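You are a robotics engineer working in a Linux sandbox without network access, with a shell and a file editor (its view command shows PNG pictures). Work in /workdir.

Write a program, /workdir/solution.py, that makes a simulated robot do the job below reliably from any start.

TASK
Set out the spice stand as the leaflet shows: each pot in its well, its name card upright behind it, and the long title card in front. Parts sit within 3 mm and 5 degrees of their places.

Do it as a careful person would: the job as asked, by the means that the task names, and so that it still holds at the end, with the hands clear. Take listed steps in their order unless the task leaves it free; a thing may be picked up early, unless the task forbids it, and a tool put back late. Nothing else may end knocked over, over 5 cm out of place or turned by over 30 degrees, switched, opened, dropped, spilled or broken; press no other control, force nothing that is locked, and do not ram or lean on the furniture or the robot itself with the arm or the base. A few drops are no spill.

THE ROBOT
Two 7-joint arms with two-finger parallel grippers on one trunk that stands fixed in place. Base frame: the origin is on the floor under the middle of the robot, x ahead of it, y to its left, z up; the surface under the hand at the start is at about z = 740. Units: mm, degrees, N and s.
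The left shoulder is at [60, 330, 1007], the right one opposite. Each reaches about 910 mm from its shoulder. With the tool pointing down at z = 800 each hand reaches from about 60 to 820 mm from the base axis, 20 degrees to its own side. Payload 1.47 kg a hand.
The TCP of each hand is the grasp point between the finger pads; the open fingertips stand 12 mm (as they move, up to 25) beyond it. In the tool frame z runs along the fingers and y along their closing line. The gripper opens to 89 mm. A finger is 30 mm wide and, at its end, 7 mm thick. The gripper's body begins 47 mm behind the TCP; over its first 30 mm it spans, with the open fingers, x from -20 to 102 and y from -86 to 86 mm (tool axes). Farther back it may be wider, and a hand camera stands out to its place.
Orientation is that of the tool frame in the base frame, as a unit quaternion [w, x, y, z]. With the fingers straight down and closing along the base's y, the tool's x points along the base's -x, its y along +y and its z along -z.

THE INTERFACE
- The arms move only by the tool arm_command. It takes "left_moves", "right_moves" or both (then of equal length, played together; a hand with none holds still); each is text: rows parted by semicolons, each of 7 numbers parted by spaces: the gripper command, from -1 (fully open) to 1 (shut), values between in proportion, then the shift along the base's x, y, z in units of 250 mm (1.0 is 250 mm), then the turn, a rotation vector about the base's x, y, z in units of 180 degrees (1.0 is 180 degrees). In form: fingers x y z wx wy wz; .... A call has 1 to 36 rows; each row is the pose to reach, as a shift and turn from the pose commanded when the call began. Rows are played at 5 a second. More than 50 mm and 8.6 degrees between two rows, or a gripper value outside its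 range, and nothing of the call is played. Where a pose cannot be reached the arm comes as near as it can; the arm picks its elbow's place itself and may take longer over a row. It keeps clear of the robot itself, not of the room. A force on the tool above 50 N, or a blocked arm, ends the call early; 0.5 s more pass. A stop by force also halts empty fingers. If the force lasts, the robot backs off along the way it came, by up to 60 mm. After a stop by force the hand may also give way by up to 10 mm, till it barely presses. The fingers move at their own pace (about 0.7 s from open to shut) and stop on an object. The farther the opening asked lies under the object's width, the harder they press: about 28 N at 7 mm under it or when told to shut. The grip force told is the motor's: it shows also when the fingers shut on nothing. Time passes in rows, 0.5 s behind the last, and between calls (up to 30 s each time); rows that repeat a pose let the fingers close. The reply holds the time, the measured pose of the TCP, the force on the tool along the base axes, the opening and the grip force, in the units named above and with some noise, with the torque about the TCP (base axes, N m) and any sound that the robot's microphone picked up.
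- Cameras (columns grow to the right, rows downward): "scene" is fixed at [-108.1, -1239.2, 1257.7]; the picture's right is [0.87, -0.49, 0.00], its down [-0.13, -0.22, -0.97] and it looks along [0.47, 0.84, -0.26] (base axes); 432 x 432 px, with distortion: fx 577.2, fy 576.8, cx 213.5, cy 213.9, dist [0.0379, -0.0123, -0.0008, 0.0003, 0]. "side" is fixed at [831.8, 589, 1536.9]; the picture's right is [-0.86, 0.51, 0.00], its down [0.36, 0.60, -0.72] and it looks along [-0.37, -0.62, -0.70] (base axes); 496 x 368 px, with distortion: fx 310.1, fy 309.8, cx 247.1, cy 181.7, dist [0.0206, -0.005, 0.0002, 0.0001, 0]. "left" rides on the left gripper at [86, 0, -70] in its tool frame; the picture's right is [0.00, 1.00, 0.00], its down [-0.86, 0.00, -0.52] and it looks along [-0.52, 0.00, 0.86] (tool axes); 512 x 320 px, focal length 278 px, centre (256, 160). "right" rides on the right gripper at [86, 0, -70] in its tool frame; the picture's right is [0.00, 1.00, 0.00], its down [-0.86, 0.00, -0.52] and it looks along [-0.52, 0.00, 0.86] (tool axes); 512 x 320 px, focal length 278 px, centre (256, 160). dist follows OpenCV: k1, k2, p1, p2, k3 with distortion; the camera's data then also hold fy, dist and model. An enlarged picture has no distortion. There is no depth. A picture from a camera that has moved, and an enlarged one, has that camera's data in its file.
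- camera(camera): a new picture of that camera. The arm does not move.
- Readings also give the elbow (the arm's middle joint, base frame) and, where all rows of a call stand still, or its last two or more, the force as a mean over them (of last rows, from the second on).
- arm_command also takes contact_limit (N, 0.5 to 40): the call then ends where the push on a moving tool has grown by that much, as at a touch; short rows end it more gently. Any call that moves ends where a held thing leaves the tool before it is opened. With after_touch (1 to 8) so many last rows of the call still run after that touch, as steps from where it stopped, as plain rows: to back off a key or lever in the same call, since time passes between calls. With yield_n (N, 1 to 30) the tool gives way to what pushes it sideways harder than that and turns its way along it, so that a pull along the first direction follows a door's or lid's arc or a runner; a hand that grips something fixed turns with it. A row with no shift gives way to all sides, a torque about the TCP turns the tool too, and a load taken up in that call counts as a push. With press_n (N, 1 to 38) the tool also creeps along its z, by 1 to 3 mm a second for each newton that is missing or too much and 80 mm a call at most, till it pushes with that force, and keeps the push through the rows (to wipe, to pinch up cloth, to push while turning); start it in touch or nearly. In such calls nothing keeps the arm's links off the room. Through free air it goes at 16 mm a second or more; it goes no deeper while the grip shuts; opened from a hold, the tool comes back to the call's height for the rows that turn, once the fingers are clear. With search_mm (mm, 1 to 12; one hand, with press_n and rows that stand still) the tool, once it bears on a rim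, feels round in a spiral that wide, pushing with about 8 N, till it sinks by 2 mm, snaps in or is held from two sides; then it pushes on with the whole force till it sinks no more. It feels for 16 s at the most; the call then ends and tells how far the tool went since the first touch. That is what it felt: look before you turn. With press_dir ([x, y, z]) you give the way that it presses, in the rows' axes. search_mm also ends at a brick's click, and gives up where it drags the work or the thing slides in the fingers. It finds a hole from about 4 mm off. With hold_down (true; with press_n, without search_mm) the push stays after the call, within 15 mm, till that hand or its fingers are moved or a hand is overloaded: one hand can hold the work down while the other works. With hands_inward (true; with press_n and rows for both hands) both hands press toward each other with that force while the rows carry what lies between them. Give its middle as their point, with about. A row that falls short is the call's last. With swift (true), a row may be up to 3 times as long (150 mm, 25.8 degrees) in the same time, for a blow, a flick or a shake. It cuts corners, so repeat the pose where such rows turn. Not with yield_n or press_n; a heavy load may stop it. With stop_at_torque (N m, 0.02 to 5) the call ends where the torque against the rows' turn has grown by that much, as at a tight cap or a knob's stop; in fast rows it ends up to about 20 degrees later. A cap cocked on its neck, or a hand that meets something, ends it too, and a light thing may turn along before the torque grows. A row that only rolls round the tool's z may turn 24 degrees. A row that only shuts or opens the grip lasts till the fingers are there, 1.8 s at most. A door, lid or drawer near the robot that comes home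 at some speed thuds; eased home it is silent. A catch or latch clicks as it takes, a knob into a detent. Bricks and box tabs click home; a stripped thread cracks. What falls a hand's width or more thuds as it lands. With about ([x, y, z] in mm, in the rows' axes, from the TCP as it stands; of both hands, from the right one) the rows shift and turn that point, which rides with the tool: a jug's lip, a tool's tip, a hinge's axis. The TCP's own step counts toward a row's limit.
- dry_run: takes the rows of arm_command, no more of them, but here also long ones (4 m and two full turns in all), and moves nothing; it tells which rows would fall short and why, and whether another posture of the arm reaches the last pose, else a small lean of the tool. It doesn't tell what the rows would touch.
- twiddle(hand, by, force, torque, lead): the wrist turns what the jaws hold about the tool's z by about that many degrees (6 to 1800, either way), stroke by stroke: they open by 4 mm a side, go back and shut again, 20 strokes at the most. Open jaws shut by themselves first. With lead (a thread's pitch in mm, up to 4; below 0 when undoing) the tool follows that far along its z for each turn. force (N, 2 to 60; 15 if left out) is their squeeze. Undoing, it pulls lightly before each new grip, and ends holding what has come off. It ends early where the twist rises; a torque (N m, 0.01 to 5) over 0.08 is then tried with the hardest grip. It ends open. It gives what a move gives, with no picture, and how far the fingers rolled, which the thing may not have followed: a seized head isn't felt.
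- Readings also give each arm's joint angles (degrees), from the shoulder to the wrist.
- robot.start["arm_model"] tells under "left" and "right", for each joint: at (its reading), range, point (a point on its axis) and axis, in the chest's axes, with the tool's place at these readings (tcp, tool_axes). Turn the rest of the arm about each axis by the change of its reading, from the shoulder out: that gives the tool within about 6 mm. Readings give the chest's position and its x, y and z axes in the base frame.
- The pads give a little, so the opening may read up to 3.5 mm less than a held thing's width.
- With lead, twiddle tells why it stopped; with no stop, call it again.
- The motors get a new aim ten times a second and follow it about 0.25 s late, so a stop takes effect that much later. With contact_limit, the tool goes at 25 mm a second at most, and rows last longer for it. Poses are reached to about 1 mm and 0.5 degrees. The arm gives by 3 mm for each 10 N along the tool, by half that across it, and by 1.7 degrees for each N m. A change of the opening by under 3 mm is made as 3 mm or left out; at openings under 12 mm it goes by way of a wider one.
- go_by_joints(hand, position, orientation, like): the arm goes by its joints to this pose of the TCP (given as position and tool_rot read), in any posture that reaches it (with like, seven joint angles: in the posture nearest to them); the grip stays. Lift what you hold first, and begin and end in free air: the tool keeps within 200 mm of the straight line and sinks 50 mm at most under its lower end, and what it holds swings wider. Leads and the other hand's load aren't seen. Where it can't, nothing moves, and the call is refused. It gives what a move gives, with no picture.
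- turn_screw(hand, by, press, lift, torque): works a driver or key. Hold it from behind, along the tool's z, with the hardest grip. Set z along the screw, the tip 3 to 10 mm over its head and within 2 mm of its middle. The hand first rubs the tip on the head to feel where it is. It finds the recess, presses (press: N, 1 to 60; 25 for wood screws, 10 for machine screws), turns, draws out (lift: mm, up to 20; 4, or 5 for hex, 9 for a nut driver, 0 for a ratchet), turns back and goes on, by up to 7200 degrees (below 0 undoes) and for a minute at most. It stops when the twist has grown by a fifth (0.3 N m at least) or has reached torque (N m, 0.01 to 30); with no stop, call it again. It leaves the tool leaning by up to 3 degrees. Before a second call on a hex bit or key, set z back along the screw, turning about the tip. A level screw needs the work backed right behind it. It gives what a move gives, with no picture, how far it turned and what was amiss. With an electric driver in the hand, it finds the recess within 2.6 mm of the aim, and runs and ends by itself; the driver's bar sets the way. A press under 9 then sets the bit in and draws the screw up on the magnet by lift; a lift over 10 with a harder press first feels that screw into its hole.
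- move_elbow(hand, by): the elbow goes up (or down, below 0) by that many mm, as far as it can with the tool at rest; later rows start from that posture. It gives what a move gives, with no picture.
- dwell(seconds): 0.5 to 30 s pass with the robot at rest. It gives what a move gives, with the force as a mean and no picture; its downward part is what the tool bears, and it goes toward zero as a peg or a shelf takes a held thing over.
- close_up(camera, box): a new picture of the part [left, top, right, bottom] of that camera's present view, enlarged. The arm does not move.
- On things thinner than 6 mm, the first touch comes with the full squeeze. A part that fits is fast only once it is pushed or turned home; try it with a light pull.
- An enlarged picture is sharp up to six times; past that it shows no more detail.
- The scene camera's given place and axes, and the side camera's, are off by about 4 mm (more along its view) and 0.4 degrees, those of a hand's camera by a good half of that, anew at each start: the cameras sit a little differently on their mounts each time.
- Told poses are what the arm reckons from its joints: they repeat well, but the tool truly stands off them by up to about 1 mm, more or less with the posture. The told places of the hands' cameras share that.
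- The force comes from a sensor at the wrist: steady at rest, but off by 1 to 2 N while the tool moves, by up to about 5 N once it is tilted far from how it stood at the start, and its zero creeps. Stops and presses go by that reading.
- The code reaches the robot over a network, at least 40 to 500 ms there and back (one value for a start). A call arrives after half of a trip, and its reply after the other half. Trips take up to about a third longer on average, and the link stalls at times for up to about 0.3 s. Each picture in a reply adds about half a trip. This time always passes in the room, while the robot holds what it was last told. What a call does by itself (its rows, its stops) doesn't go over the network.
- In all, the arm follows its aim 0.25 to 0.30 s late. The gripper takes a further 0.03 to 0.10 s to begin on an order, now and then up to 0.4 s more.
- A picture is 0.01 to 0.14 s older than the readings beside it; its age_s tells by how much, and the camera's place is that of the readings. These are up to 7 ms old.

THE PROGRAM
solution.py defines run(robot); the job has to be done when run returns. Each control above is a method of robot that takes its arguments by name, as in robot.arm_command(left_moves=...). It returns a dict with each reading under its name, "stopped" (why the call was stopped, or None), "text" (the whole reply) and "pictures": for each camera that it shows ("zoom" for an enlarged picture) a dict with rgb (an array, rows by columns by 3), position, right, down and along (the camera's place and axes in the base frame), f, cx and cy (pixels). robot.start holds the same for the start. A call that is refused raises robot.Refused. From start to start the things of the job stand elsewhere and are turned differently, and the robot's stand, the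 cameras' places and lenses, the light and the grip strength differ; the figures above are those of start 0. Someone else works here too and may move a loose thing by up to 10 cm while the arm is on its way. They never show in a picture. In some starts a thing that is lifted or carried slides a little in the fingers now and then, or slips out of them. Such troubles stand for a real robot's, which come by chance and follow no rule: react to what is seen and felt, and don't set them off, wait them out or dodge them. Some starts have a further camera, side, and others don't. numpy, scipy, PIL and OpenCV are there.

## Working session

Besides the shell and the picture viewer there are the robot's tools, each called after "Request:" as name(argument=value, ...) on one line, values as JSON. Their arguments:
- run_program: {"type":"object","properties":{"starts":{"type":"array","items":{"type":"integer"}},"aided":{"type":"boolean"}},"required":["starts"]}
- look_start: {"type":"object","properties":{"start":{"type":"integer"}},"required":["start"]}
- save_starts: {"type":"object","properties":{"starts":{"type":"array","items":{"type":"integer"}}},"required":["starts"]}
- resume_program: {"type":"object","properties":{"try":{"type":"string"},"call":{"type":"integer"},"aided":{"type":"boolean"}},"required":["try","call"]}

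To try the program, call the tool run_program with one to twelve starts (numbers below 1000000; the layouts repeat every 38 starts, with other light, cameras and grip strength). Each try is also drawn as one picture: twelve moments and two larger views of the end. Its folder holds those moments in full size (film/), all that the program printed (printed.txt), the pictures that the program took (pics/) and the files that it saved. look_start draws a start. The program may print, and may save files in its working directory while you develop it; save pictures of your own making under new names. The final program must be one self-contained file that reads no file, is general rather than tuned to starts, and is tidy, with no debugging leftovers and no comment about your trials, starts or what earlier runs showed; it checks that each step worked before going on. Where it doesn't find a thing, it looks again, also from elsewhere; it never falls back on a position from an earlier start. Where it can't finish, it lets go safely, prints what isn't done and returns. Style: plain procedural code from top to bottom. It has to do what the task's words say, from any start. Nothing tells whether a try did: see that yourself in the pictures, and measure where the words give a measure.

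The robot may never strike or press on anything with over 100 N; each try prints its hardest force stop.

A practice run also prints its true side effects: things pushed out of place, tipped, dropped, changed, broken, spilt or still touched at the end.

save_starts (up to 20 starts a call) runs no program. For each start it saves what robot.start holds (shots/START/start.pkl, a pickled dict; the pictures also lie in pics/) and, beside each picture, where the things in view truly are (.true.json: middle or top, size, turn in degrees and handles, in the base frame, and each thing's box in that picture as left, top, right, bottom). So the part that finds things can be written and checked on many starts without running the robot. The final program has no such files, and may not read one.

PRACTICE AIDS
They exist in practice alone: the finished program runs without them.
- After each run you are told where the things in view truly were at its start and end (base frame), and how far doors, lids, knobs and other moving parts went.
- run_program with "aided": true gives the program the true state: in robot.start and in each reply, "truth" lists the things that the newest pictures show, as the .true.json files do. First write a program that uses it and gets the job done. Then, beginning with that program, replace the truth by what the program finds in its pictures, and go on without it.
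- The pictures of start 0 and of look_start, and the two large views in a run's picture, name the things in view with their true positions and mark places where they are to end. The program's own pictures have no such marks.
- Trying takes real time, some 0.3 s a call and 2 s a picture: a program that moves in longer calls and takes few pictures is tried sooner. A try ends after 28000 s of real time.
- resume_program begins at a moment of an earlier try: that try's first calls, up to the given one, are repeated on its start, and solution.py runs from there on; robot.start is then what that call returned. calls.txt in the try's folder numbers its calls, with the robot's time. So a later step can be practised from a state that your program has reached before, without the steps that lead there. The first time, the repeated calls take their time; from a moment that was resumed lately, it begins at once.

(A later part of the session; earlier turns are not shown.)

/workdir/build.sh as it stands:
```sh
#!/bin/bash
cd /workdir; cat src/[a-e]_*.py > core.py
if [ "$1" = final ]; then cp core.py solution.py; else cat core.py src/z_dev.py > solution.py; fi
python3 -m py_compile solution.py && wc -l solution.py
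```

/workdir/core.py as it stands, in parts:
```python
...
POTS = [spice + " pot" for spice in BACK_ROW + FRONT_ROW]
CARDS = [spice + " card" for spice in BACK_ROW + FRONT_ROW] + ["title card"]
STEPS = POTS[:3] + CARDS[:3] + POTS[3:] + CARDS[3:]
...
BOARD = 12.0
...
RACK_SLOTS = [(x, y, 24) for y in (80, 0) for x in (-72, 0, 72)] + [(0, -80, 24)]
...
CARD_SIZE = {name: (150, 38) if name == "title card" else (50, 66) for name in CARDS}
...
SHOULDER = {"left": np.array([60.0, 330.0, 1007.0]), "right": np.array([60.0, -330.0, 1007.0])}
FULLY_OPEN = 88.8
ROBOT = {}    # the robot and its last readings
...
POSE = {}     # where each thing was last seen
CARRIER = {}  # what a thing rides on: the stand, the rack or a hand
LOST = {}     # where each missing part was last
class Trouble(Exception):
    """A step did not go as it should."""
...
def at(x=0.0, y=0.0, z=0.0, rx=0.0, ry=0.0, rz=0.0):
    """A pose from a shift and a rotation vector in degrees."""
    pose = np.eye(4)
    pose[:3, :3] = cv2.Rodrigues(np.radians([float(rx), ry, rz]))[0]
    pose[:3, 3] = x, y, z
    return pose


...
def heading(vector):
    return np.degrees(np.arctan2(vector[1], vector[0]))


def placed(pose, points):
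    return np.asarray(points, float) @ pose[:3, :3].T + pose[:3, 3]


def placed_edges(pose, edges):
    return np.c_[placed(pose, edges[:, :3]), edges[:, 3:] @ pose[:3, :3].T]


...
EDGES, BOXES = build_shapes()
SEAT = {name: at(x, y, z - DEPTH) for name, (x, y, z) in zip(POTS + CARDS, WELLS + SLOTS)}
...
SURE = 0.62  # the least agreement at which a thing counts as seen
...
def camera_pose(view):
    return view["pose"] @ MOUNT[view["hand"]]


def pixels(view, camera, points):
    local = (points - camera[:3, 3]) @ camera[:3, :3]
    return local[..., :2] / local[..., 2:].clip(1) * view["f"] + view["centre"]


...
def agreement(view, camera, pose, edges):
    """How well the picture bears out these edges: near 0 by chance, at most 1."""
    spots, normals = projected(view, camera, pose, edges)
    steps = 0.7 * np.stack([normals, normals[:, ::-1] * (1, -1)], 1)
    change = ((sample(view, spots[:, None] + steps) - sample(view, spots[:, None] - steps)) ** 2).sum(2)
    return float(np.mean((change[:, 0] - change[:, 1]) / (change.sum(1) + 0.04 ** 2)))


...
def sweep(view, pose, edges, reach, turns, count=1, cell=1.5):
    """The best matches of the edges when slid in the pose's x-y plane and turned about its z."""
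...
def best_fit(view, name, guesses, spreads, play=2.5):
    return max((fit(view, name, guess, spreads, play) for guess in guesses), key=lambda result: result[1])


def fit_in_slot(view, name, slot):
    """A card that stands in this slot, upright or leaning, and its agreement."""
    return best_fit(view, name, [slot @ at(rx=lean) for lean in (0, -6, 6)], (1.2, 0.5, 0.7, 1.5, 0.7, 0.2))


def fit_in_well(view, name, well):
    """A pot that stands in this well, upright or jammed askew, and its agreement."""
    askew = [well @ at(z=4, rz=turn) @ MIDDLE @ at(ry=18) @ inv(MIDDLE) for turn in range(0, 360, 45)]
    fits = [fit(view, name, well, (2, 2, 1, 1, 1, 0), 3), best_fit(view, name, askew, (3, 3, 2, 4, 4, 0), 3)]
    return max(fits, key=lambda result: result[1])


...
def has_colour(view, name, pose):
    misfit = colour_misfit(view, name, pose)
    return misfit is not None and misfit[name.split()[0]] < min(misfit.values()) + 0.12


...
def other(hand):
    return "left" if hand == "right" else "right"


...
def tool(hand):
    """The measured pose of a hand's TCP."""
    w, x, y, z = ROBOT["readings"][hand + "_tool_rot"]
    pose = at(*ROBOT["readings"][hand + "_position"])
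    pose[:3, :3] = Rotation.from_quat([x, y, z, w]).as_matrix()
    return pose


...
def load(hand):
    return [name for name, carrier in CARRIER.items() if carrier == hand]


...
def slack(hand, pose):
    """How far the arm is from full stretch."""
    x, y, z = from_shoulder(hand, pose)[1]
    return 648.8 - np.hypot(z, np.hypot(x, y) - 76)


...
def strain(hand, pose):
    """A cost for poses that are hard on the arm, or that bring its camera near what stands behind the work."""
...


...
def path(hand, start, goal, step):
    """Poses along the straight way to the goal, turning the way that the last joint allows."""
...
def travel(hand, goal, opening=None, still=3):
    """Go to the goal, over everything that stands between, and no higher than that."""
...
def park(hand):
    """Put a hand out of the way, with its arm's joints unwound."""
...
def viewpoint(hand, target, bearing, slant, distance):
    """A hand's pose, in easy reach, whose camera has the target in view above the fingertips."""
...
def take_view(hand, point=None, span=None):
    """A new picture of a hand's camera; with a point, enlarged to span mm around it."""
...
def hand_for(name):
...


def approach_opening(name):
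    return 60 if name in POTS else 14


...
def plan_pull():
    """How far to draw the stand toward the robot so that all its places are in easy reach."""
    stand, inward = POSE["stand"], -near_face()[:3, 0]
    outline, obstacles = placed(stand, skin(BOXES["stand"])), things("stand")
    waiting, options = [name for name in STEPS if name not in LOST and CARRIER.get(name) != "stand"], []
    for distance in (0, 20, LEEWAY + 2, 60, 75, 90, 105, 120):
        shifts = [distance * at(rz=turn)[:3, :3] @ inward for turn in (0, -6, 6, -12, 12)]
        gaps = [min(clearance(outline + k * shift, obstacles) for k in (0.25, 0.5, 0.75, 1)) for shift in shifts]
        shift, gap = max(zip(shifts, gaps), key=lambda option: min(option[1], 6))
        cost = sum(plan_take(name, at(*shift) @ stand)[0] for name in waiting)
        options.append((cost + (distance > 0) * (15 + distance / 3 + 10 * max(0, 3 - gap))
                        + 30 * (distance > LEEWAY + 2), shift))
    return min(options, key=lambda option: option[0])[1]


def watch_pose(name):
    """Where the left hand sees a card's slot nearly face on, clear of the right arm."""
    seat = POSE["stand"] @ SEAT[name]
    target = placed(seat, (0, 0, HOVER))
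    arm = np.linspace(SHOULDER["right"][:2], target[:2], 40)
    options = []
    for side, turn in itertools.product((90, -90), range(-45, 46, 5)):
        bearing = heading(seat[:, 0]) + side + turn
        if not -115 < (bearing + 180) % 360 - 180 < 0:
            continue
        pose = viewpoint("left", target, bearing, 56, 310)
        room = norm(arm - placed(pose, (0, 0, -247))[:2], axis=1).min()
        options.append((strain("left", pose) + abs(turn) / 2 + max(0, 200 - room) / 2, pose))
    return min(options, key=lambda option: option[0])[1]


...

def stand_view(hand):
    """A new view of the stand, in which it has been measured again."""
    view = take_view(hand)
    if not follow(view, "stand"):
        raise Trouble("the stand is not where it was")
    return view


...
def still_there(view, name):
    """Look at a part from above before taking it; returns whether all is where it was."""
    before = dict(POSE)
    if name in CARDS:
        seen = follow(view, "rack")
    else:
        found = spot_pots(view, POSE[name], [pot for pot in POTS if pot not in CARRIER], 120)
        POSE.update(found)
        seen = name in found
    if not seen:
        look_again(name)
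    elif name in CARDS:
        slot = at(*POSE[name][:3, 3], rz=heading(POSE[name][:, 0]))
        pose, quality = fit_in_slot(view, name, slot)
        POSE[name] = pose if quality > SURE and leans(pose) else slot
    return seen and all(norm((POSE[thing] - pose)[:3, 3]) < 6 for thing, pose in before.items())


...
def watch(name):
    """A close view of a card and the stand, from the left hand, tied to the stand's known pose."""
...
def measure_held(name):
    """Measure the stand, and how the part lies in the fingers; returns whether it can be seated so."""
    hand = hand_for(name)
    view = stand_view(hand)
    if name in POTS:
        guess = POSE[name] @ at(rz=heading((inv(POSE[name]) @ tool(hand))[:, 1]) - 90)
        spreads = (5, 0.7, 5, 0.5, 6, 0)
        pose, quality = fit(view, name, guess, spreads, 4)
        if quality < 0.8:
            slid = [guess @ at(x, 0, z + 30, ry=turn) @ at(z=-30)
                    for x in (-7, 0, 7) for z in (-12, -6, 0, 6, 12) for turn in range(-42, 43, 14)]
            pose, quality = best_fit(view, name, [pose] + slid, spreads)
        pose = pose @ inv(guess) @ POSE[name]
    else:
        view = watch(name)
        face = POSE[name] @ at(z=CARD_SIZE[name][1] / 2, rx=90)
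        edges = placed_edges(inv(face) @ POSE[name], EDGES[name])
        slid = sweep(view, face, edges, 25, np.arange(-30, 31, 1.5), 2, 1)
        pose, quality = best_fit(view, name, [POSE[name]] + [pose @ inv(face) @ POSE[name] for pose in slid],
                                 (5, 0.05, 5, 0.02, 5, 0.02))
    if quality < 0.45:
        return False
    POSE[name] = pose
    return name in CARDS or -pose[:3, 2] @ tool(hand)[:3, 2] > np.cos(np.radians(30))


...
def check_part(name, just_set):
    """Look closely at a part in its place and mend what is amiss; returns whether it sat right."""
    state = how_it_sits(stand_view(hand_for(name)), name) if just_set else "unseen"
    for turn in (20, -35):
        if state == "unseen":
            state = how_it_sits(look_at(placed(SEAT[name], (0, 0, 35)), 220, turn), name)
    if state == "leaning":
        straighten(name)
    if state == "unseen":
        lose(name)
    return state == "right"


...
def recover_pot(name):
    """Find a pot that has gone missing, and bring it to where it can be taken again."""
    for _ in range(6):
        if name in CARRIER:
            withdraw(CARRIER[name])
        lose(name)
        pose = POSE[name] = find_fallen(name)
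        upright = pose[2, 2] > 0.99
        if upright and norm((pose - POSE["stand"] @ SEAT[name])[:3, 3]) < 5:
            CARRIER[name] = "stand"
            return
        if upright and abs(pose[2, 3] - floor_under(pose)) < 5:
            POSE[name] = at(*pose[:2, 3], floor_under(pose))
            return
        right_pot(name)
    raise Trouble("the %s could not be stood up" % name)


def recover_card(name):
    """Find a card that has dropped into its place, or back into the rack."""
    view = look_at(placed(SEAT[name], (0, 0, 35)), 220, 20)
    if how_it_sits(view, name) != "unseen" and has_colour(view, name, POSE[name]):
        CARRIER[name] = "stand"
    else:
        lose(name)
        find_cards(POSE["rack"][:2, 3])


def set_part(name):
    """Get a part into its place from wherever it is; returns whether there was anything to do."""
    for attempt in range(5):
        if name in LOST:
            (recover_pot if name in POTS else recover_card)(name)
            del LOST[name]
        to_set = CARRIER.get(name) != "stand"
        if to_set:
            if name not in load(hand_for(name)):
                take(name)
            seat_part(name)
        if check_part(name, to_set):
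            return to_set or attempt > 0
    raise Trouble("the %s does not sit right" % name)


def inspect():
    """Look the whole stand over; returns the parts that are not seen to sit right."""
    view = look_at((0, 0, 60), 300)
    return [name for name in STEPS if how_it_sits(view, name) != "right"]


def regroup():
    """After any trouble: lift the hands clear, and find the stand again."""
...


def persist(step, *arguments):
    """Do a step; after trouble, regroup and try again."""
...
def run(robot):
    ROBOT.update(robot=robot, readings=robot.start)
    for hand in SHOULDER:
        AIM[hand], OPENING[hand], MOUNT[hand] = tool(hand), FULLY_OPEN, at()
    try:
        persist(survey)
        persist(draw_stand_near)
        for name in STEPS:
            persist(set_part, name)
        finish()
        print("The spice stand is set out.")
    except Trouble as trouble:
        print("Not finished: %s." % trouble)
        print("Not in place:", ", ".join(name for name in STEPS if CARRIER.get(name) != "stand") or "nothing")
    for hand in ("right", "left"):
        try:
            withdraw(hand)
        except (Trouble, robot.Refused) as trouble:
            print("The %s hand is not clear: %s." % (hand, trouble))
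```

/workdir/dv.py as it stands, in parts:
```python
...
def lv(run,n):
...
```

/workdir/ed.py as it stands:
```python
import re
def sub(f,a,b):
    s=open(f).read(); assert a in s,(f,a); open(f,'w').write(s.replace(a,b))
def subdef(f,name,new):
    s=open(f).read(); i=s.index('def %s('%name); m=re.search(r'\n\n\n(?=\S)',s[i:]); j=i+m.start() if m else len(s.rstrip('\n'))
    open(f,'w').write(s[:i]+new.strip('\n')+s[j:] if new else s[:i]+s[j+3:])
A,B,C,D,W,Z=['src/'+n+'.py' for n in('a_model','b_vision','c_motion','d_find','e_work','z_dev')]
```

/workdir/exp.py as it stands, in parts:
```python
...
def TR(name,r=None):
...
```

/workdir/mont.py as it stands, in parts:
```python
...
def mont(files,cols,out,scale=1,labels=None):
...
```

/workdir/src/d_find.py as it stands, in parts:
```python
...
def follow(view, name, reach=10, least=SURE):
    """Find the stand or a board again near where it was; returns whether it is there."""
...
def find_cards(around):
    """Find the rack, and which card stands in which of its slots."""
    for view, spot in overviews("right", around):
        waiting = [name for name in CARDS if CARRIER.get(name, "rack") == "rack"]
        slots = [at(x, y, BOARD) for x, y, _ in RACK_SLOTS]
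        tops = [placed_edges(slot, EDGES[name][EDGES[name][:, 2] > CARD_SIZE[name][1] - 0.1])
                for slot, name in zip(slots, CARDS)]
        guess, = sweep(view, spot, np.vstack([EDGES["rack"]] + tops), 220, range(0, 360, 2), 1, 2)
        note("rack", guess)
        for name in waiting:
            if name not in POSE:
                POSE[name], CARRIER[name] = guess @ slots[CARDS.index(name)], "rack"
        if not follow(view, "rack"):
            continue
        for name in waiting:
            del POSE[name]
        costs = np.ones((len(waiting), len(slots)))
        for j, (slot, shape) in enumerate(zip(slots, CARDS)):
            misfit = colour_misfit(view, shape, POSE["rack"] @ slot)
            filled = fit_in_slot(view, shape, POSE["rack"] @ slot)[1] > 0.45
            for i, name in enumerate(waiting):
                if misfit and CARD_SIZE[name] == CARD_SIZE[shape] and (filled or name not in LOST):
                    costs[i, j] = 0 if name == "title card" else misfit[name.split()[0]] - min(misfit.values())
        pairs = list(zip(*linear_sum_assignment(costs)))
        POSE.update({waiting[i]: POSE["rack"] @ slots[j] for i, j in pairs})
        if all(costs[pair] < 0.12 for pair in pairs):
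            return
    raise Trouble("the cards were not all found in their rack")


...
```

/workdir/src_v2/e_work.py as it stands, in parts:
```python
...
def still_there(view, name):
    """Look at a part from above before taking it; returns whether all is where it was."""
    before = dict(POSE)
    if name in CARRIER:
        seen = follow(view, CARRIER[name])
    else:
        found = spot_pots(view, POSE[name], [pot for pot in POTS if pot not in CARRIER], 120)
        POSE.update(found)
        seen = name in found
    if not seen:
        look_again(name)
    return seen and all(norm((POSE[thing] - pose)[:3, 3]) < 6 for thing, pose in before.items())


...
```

View /workdir/v/a.png

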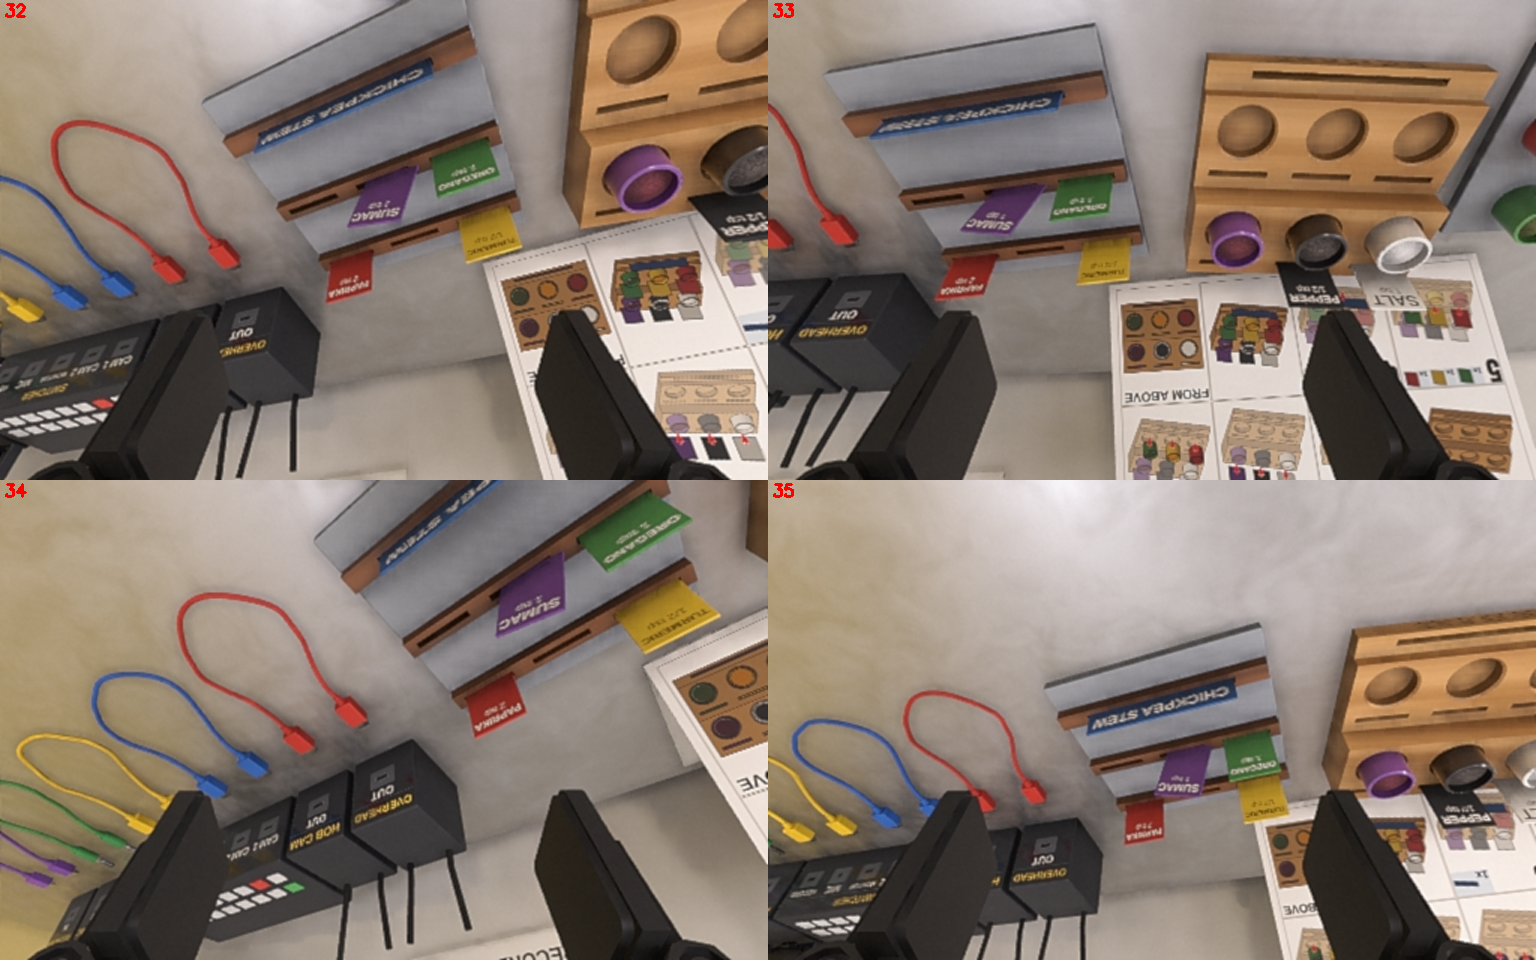

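```bash
cd /workdir && cat > p7.py <<'E'
from ed import *
sub(B,'''def fit_in_well(view, name, well):''','''def fit_askew(view, name, guesses, spreads):
    """A card that may have slid and turned in its own plane from one of these poses, and its agreement."""
    face = at(z=CARD_SIZE[name][1] / 2, rx=90)
    edges = placed_edges(inv(face), EDGES[name])
    slid = [pose @ inv(face) for guess in guesses
            for pose in sweep(view, guess @ face, edges, 25, np.arange(-30, 31, 1.5), 2, 1)]
    return best_fit(view, name, guesses + slid, spreads)


def fit_in_well(view, name, well):''')
sub(D,'''            filled = fit_in_slot(view, shape, POSE["rack"] @ slot)[1] > 0.45
''','')
sub(D,''' and (filled or name not in LOST):''',':')
sub(D,'''if CARRIER.get(name, "rack") == "rack"]''','''if CARRIER.get(name, "rack") == "rack" and name not in LOST]''')
sub(W,'''        view = watch(name)
        face = POSE[name] @ at(z=CARD_SIZE[name][1] / 2, rx=90)
        edges = placed_edges(inv(face) @ POSE[name], EDGES[name])
        slid = sweep(view, face, edges, 25, np.arange(-30, 31, 1.5), 2, 1)
        pose, quality = best_fit(view, name, [POSE[name]] + [pose @ inv(face) @ POSE[name] for pose in slid],
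                                 (5, 0.05, 5, 0.02, 5, 0.02))
''','''        pose, quality = fit_askew(watch(name), name, [POSE[name]], (5, 0.05, 5, 0.02, 5, 0.02))
''')
subdef(W,'stand_view','''
def view_of(name, hand):
    """A new view of the stand or the rack, in which it has been measured again."""
    view = take_view(hand)
    if not follow(view, name):
        raise Trouble("the %s is not where it was" % name)
    return view
''')
s=open(W).read().replace('stand_view(hand_for(name))','view_of("stand", hand_for(name))').replace('stand_view(hand)','view_of("stand", hand)'); open(W,'w').write(s)
sub(W,'''        seen = follow(view, "rack")''','''        seen = follow(view, CARRIER[name])''')
sub(W,'''        slot = at(*POSE[name][:3, 3], rz=heading(POSE[name][:, 0]))
''','''        slot = POSE[name] @ at(rx=-np.degrees(np.arcsin(POSE[name][2, 1])))
''')
subdef(W,'look_at','''
def look_at(name, target, distance, turn=0, slant=27):
    """A slanting view of a point of the stand or the rack, across its slots."""
    options = []
    for hand, side in itertools.product(SHOULDER, (90, -90)):
        pose = viewpoint(hand, placed(POSE[name], target), heading(POSE[name][:, 0]) + side + turn, slant, distance)
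        cost = strain(hand, pose) + norm((pose - tool(hand))[:3, 3]) / 40 + max(0, slack(hand, pose) - 330)
        options.append((cost + 100 * bool(load(hand)), hand, pose))
    _, hand, pose = min(options, key=lambda option: option[0])
    park(other(hand))
    travel(hand, pose, FULLY_OPEN)
    return view_of(name, hand)
''')
sub(W,'look_at(placed(SEAT[name], (0, 0, 35)), 220, turn), name)','look_at("stand", placed(SEAT[name], (0, 0, 35)), 220, turn), name)')
sub(W,'look_at((0, 0, 60), 300)','look_at("stand", (0, 0, 60), 300)')
subdef(W,'recover_card','''
def recover_card(name):
    """Find a card that has dropped into its own slot or a free one of the rack, straight or askew."""
    find_cards(POSE["rack"][:2, 3])
    slots = [("stand", SEAT[name])]
    for (x, y, _), shape in zip(RACK_SLOTS, CARDS):
        filled = any(norm(placed(POSE["rack"], (x, y, BOARD)) - POSE[card][:3, 3]) < 20 for card in load("rack"))
        if CARD_SIZE[shape] == CARD_SIZE[name] and not filled:
            slots.append(("rack", at(x, y, BOARD)))
    slots.sort(key=lambda entry: norm((POSE[entry[0]] @ entry[1] - LOST[name])[:2, 3]))
    for (carrier, slot), turn in itertools.product(slots[:2], (15, -25)):
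        view = look_at(carrier, placed(slot, (0, 0, 35)), 260, turn, 48)
        guesses = [POSE[carrier] @ slot @ at(rx=lean) for lean in (0, -6, 6, -12, 12)]
        pose, quality = fit_askew(view, name, guesses, (5, 0.5, 5, 2, 5, 1))
        if quality > SURE and has_colour(view, name, pose):
            POSE[name], CARRIER[name] = pose, carrier
            return
    raise Trouble("the %s does not stand in a slot" % name)
''')
sub(W,'''def approach_opening(name):''','''def seated(name):
    return CARRIER.get(name) == "stand" and norm((POSE[name] - POSE["stand"] @ SEAT[name])[:3, 3]) < 3.5


def approach_opening(name):''')
sub(W,'''to_set = CARRIER.get(name) != "stand"''','''to_set = not seated(name)''')
sub(W,'''if name not in LOST and CARRIER.get(name) != "stand"]''','''if name not in LOST and not seated(name)]''')
sub(W,'''for name in STEPS if CARRIER.get(name) != "stand")''','''for name in STEPS if not seated(name))''')
sub(W,'''            CARRIER[name] = "stand"
            return
        if upright and abs''','''            POSE[name], CARRIER[name] = POSE["stand"] @ SEAT[name], "stand"
            return
        if upright and abs''')
E
python3 p7.py; ./build.sh; grep -n -E " 26[0-3]\.[0-9] s" runs/048_start103/calls.txt; grep -n "fit v29" runs/048_start103/log.txt; cat > x11.py <<'E'
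def run(robot):
    restore(robot); ROBOT["home"]=POSE["stand"]; CARRIER.pop("sumac card",None); POSE.pop("sumac card",None)
    LOST["sumac card"]=at(619,-268,846); print(TR("sumac card"))
    regroup(); print(TR("sumac card"))
    persist(set_part,"sumac card")
    print("done",[ (n,TR(n).get("centre"),TR(n).get("tilt")) for n in ("sumac card",)])
E
python3 exp.py 048_start103 31 x11.py dev
```

```text
1549 solution.py
126:126 260.4 s arm_command
127:127 262.5 s arm_command
128:128 263.8 s arm_command
170: 253.0   fit v29 rack [ 619.5 -267.6  740.     0.     0.   -85.9] q 0.84
171: 253.0   fit v29 sumac card [ 619.4 -267.   752.1   -0.2   -0.1  -85.9] q 0.93
```

Request:
resume_program(try="048_start103", call=128, aided=true)

```text
start 103: the program ran to its end; ended at 324 s after 30 calls; force stops 0; side effects: none; picture: runs/049_start103/film.png
truly, at the start (base frame, mm): spice stand middle [631.0, 12.0, 768.0], turned -97.0 degrees; paprika pot middle [607.0, 207.0, 771.0], turned -91.0 degrees; paprika name card middle [705.0, -334.0, 785.0], turned -86.0 degrees; turmeric pot middle [536.0, 285.0, 771.0], turned 83.0 degrees; turmeric name card middle [694.0, -190.0, 785.0], turned -86.0 degrees; oregano pot middle [688.0, 218.0, 771.0], turned -179.0 degrees; oregano name card middle [615.0, -196.0, 785.0], turned -86.0 degrees; salt pot middle [609.0, 289.0, 771.0], turned -91.0 degrees; salt name card middle [625.0, -340.0, 785.0], turned -86.0 degrees; pepper pot middle [527.0, 209.0, 771.0], turned -91.0 degrees; pepper name card middle [700.0, -262.0, 785.0], turned -86.0 degrees; sumac pot middle [689.0, 287.0, 771.0], turned -91.0 degrees; sumac name card middle [620.0, -268.0, 785.0], turned -86.0 degrees; long title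 card middle [540.0, -273.0, 771.0], turned -86.0 degrees; grey pot board middle [608.0, 248.0, 746.0], turned -91.0 degrees; grey card board middle [620.0, -268.0, 752.0], turned -86.0 degrees
truly, at the end (base frame, mm): spice stand middle [631.0, 12.0, 768.0], turned -97.0 degrees; paprika pot middle [607.0, 207.0, 771.0], turned -91.0 degrees; paprika name card middle [705.0, -334.0, 785.0], turned -86.0 degrees; turmeric pot middle [536.0, 285.0, 771.0], turned 83.0 degrees; turmeric name card middle [694.0, -190.0, 785.0], turned -86.0 degrees; oregano pot middle [688.0, 218.0, 771.0], turned -179.0 degrees; oregano name card middle [615.0, -196.0, 785.0], turned -86.0 degrees; salt pot middle [682.0, 80.0, 802.0], turned -110.0 degrees; salt name card middle [720.0, 75.0, 816.0], turned -97.0 degrees; pepper pot middle [671.0, 7.0, 802.0], turned -98.0 degrees; pepper name card middle [711.0, 2.0, 816.0], turned -98.0 degrees; sumac pot middle [662.0, -66.0, 802.0], turned -149.0 degrees; sumac name card middle [701.0, -72.0, 816.0], turned -97.0 degrees; long title card middle [540.0, -273.0, 771.0], turned -86.0 degrees; spice stand leaflet middle [871.0, 10.0, 873.0], turned -88.0 degrees; grey card board middle [620.0, -268.0, 752.0], turned -86.0 degrees
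{'name': 'sumac name card', 'centre': [620.0, -266.0, 791.0], 'size': [50.0, 2.0, 66.0], 'yaw': -85.0, 'tilt': 17, 'foot_top_z': [752.0, 830.0]}
{'name': 'sumac name card', 'centre': [620.0, -266.0, 791.0], 'size': [50.0, 2.0, 66.0], 'yaw': -85.0, 'tilt': 17, 'foot_top_z': [752.0, 830.0]}
done [('sumac card', [701.0, -72.0, 816.0], 0)]
```

```bash
cd /workdir && grep -v -E " mv |park" $(ls -d runs/049*)/log.txt | cut -c1-200
```

```text
{'name': 'sumac name card', 'centre': [620.0, -266.0, 791.0], 'size': [50.0, 2.0, 66.0], 'yaw': -85.0, 'tilt': 17, 'foot_top_z': [752.0, 830.0]}
 263.8 REGROUP None lost {'sumac card': array([ 619., -268.,  846.])}  right joints allow a turn about the tool's z of: [300.0, -90.0] 
 271.8   fit v1 stand [630.4  13.4 740.   -0.   -0.  -97.4] q 0.88
{'name': 'sumac name card', 'centre': [620.0, -266.0, 791.0], 'size': [50.0, 2.0, 66.0], 'yaw': -85.0, 'tilt': 17, 'foot_top_z': [752.0, 830.0]}
 271.8 PART sumac card
 279.7   fit v2 rack [ 619.2 -267.3  740.     0.     0.   -85.9] q 0.84
 289.1   fit v3 rack [ 619.  -266.7  740.     0.     0.   -85.9] q 0.71
 289.1   fit v3 sumac card [ 618.6 -255.   756.9    9.8   16.8  -86.3] q 0.89
 296.5   fit v4 rack [ 619.7 -267.4  740.     0.     0.   -85.9] q 0.86
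 296.5   fit v4 sumac card [ 619.5 -255.4  757.    12.    14.6  -86.7] q 0.64
 301.0   lower short -0.1
 310.1   fit v5 stand [630.2  12.3 740.   -0.   -0.  -97.5] q 0.90
 310.1   fit v6 stand [629.9  13.1 739.9  -0.    0.  -97.5] q 0.92
 310.1   fit v6 sumac card [701.3 -69.8 821.4   0.4   0.2 -97.6] q 0.90
 310.1 HELD sumac card [-0.56  0.    2.85  0.    0.28  0.  ]
 315.1   lower short -0.1
 323.9   fit v7 stand [630.2  12.4 740.   -0.   -0.  -97.5] q 0.90
 323.9   fit v7 sumac card [700.8 -71.  783.1  -0.1  -0.1 -97.4] q 0.80
 323.9 SITS v7 sumac card right [-0.5 -0.1  0.1  0.1 -0.1  0. ] TRUE tilt 0
done [('sumac card', [701.0, -72.0, 816.0], 0)]
```

```bash
cd /workdir && cat > p8.py <<'E'
from ed import *
subdef(W,'seated','''
def in_seat(name, pose):
    """Whether a part at this pose is down in its place."""
    return norm((pose - POSE["stand"] @ SEAT[name])[:3, 3]) < 3 and abs(pose[2, 0]) < np.sin(np.radians(3))


def seated(name):
    return CARRIER.get(name) == "stand" and in_seat(name, POSE[name])
''')
sub(W,'''    seat = POSE["stand"] @ SEAT[name]
    pose, quality = (fit_in_well if name in POTS else fit_in_slot)(view, name, seat)
    if quality < 0.5 or norm((pose - seat)[:3, 3]) > 3:''','''    pose, quality = (fit_in_well if name in POTS else fit_in_slot)(view, name, POSE["stand"] @ SEAT[name])
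    if quality < 0.5 or not in_seat(name, pose):''')
E
python3 p8.py; ./build.sh; rm -rf src_v3; cp -r src src_v3; ls shots | tr '\n' ' '; python3 - <<'E'
from mont import mont
import glob,cv2
fs=sorted(glob.glob('/workdir/shots/*/pics/*side.png'))[:4]+sorted(glob.glob('/workdir/shots/*/pics/*scene.png'))[:2]
print(fs)
mont(fs,3,'/workdir/v/a.png',1)
E
```

```text
1553 solution.py
0 1 10 11 12 13 14 15 16 17 18 19 2 20 21 22 23 24 25 26 27 28 29 3 30 31 32 33 34 35 36 37 4 5 6 7 8 9 ['/workdir/shots/0/pics/000_side.png', '/workdir/shots/1/pics/000_side.png', '/workdir/shots/10/pics/000_side.png', '/workdir/shots/11/pics/000_side.png', '/workdir/shots/0/pics/000_scene.png', '/workdir/shots/1/pics/000_scene.png']
```

View /workdir/v/a.png

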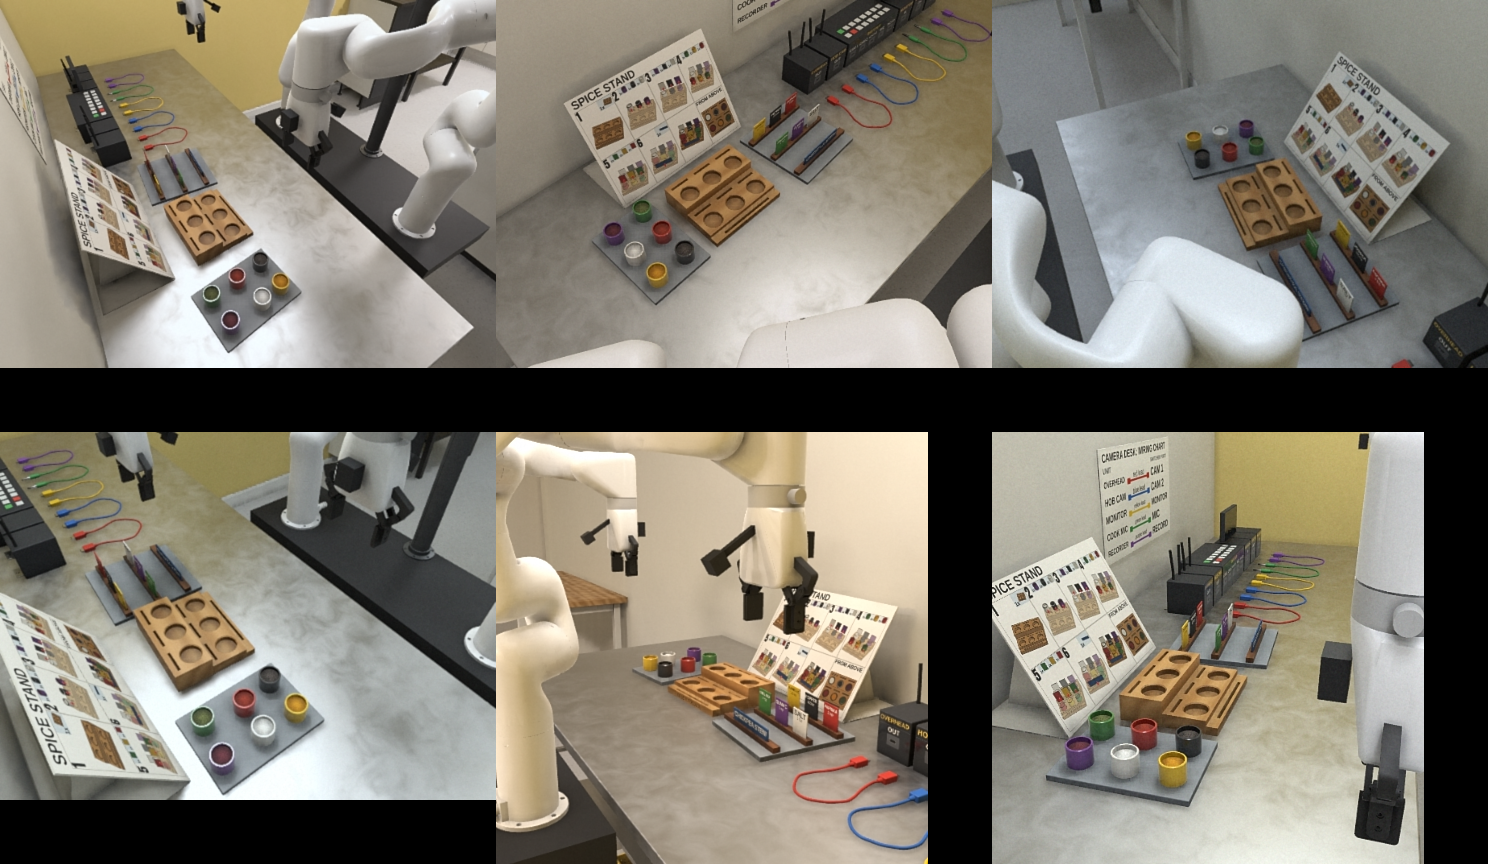

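```bash
cd /workdir && grep -l leaflet shots/*/pics/*.true.json | wc -l; python3 - <<'E'
import json,glob
for f in sorted(glob.glob('/workdir/shots/0/pics/*.true.json')):
    d=json.load(open(f)); d=d['things'] if isinstance(d,dict) else d
    print(f,[x for x in d if 'leaflet' in x['name']])
import os,re
have={}
for d in sorted(glob.glob('/workdir/runs/*')):
    if os.path.exists(d+'/v008.pkl') and os.path.exists(d+'/log.txt') and 'MOUNT right' in open(d+'/log.txt').read(): have[int(d.split('start')[1])%38]=d
print(len(have),sorted(set(range(38))-set(have)))
E
```

```text
0
/workdir/shots/0/pics/000_left.true.json []
/workdir/shots/0/pics/000_right.true.json []
/workdir/shots/0/pics/000_scene.true.json []
/workdir/shots/0/pics/000_side.true.json []
37 [22]
```

```bash
cd /workdir && cat > t17.py <<'E'
from dv import *
import os
have={}
for d in sorted(glob.glob('/workdir/runs/*')):
    if os.path.exists(d+'/v008.pkl') and os.path.exists(d+'/log.txt') and 'MOUNT right' in open(d+'/log.txt').read(): have[int(d.split('start')[1])%38]=os.path.basename(d)
ims=[];L=[]
for k in sorted(have):
    run=have[k]
    lv(run,5); x,y=POSE['stand'][:2,3]
    v=lv(run,1)
    # leaflet plane: leaning back about 35 degrees, its foot behind the stand
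    u,w=np.meshgrid(np.linspace(230,-230,250),np.linspace(170,-30,108))
    P=np.stack([x+140+w*0.57,y+u,740+w*0.82],-1)
    s=pixels(v,camera_pose(v),P).astype(np.float32)
    ims.append(cv2.remap(np.ascontiguousarray(v['rgb'][:,:,::-1]),s[...,0],s[...,1],cv2.INTER_CUBIC)); L.append(k)
mont(ims,6,'/workdir/v/a.png',1,L)
E
python3 t17.py
```

```text
(no output)
```

View /workdir/v/a.png

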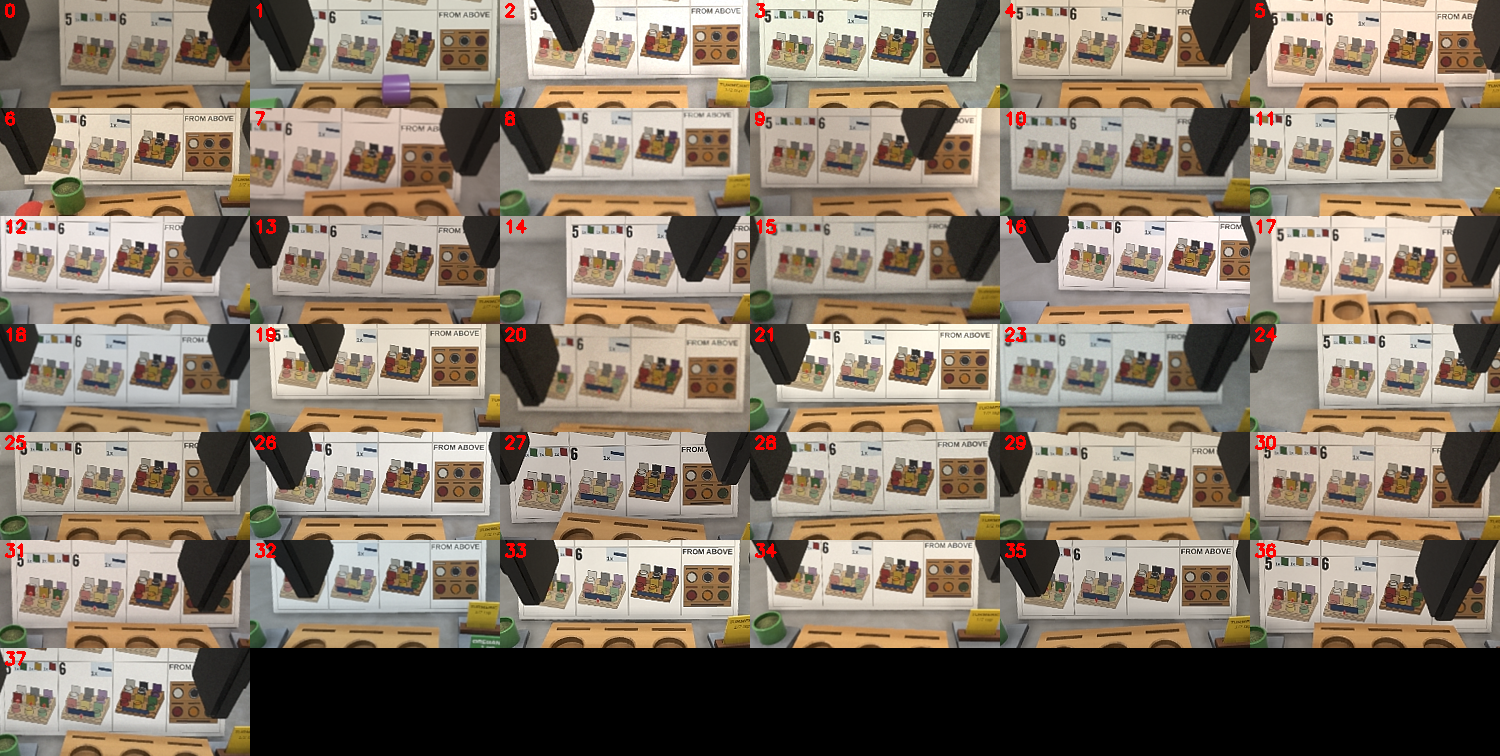

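```bash
cd /workdir && ./build.sh final; awk 'length>118 {print FILENAME":"FNR": "$0}' src/[a-e]*.py; python3 -m pyflakes solution.py 2>&1 | head; python3 - <<'E'
import ast,re
s=open('/workdir/solution.py').read(); t=ast.parse(s)
names=[n.name for n in t.body if isinstance(n,ast.FunctionDef)]+[x.id for n in t.body if isinstance(n,ast.Assign) for tg in n.targets for x in ast.walk(tg) if isinstance(x,ast.Name)]
print([n for n in names if len(re.findall(r'\b%s\b'%n,s))<2])
top=set(names)
for f in t.body:
    if isinstance(f,ast.FunctionDef):
        st={x.id for x in ast.walk(f) if isinstance(x,ast.Name) and isinstance(x.ctx,ast.Store)}|{a.arg for a in f.args.args}
        ld={x.id for x in ast.walk(f) if isinstance(x,ast.Name) and isinstance(x.ctx,ast.Load)}
        if st-ld-{'_'} or st&top: print(f.name,'unused',st-ld-{'_'},'shadows',st&top)
E
```

```text
1461 solution.py
src/b_vision.py:229:         guesses += [pose @ attitude for pose in sweep(view, plane, edges, 26, range(0, 360, 10), 1, 2)] if len(edges) else []
src/c_motion.py:120:         rows = [np.r_[fingers, (pose - AIM[hand])[:3, 3] / 250, parts(pose @ inv(AIM[hand]))[3:] / 180] for pose in now]
src/c_motion.py:176:     move(hand, last, opening=opening, step=25 if load(hand) else 40, still=still if last[2, 3] < goal[2, 3] + 1 else 0)
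src/d_find.py:155:             cost = strain(hand, goal) + 40 * abs(abs(ray @ pose[:3, 2]) - 0.7) + 20 * sum(ray @ r > 0.95 for r in rays)
src/e_work.py:77:     faces = [POSE["stand"] @ at(y=15, rz=turn) @ at(x=-depth) for turn, depth in ((0, 111), (90, 111), (180, 111), (270, 81))]
src/e_work.py:182:     walls = [(x, y, z) for _, y, z in WELLS[::3] for x in (-37, 37) if all(norm(well - (x, y)) > 40 for well in filled)]
src/e_work.py:421:     for hand, x, flip, tilt in itertools.product(SHOULDER, (-37, 37) if length > 100 else (0,), (0, 180), range(-50, 51, 10)):
python3.13: No module named pyflakes
['run']
fingertip unused set() shadows {'width'}
hand_boxes unused set() shadows {'width'}
nearest_edges unused set() shadows {'bend'}
plan_pull unused set() shadows {'outline'}
```

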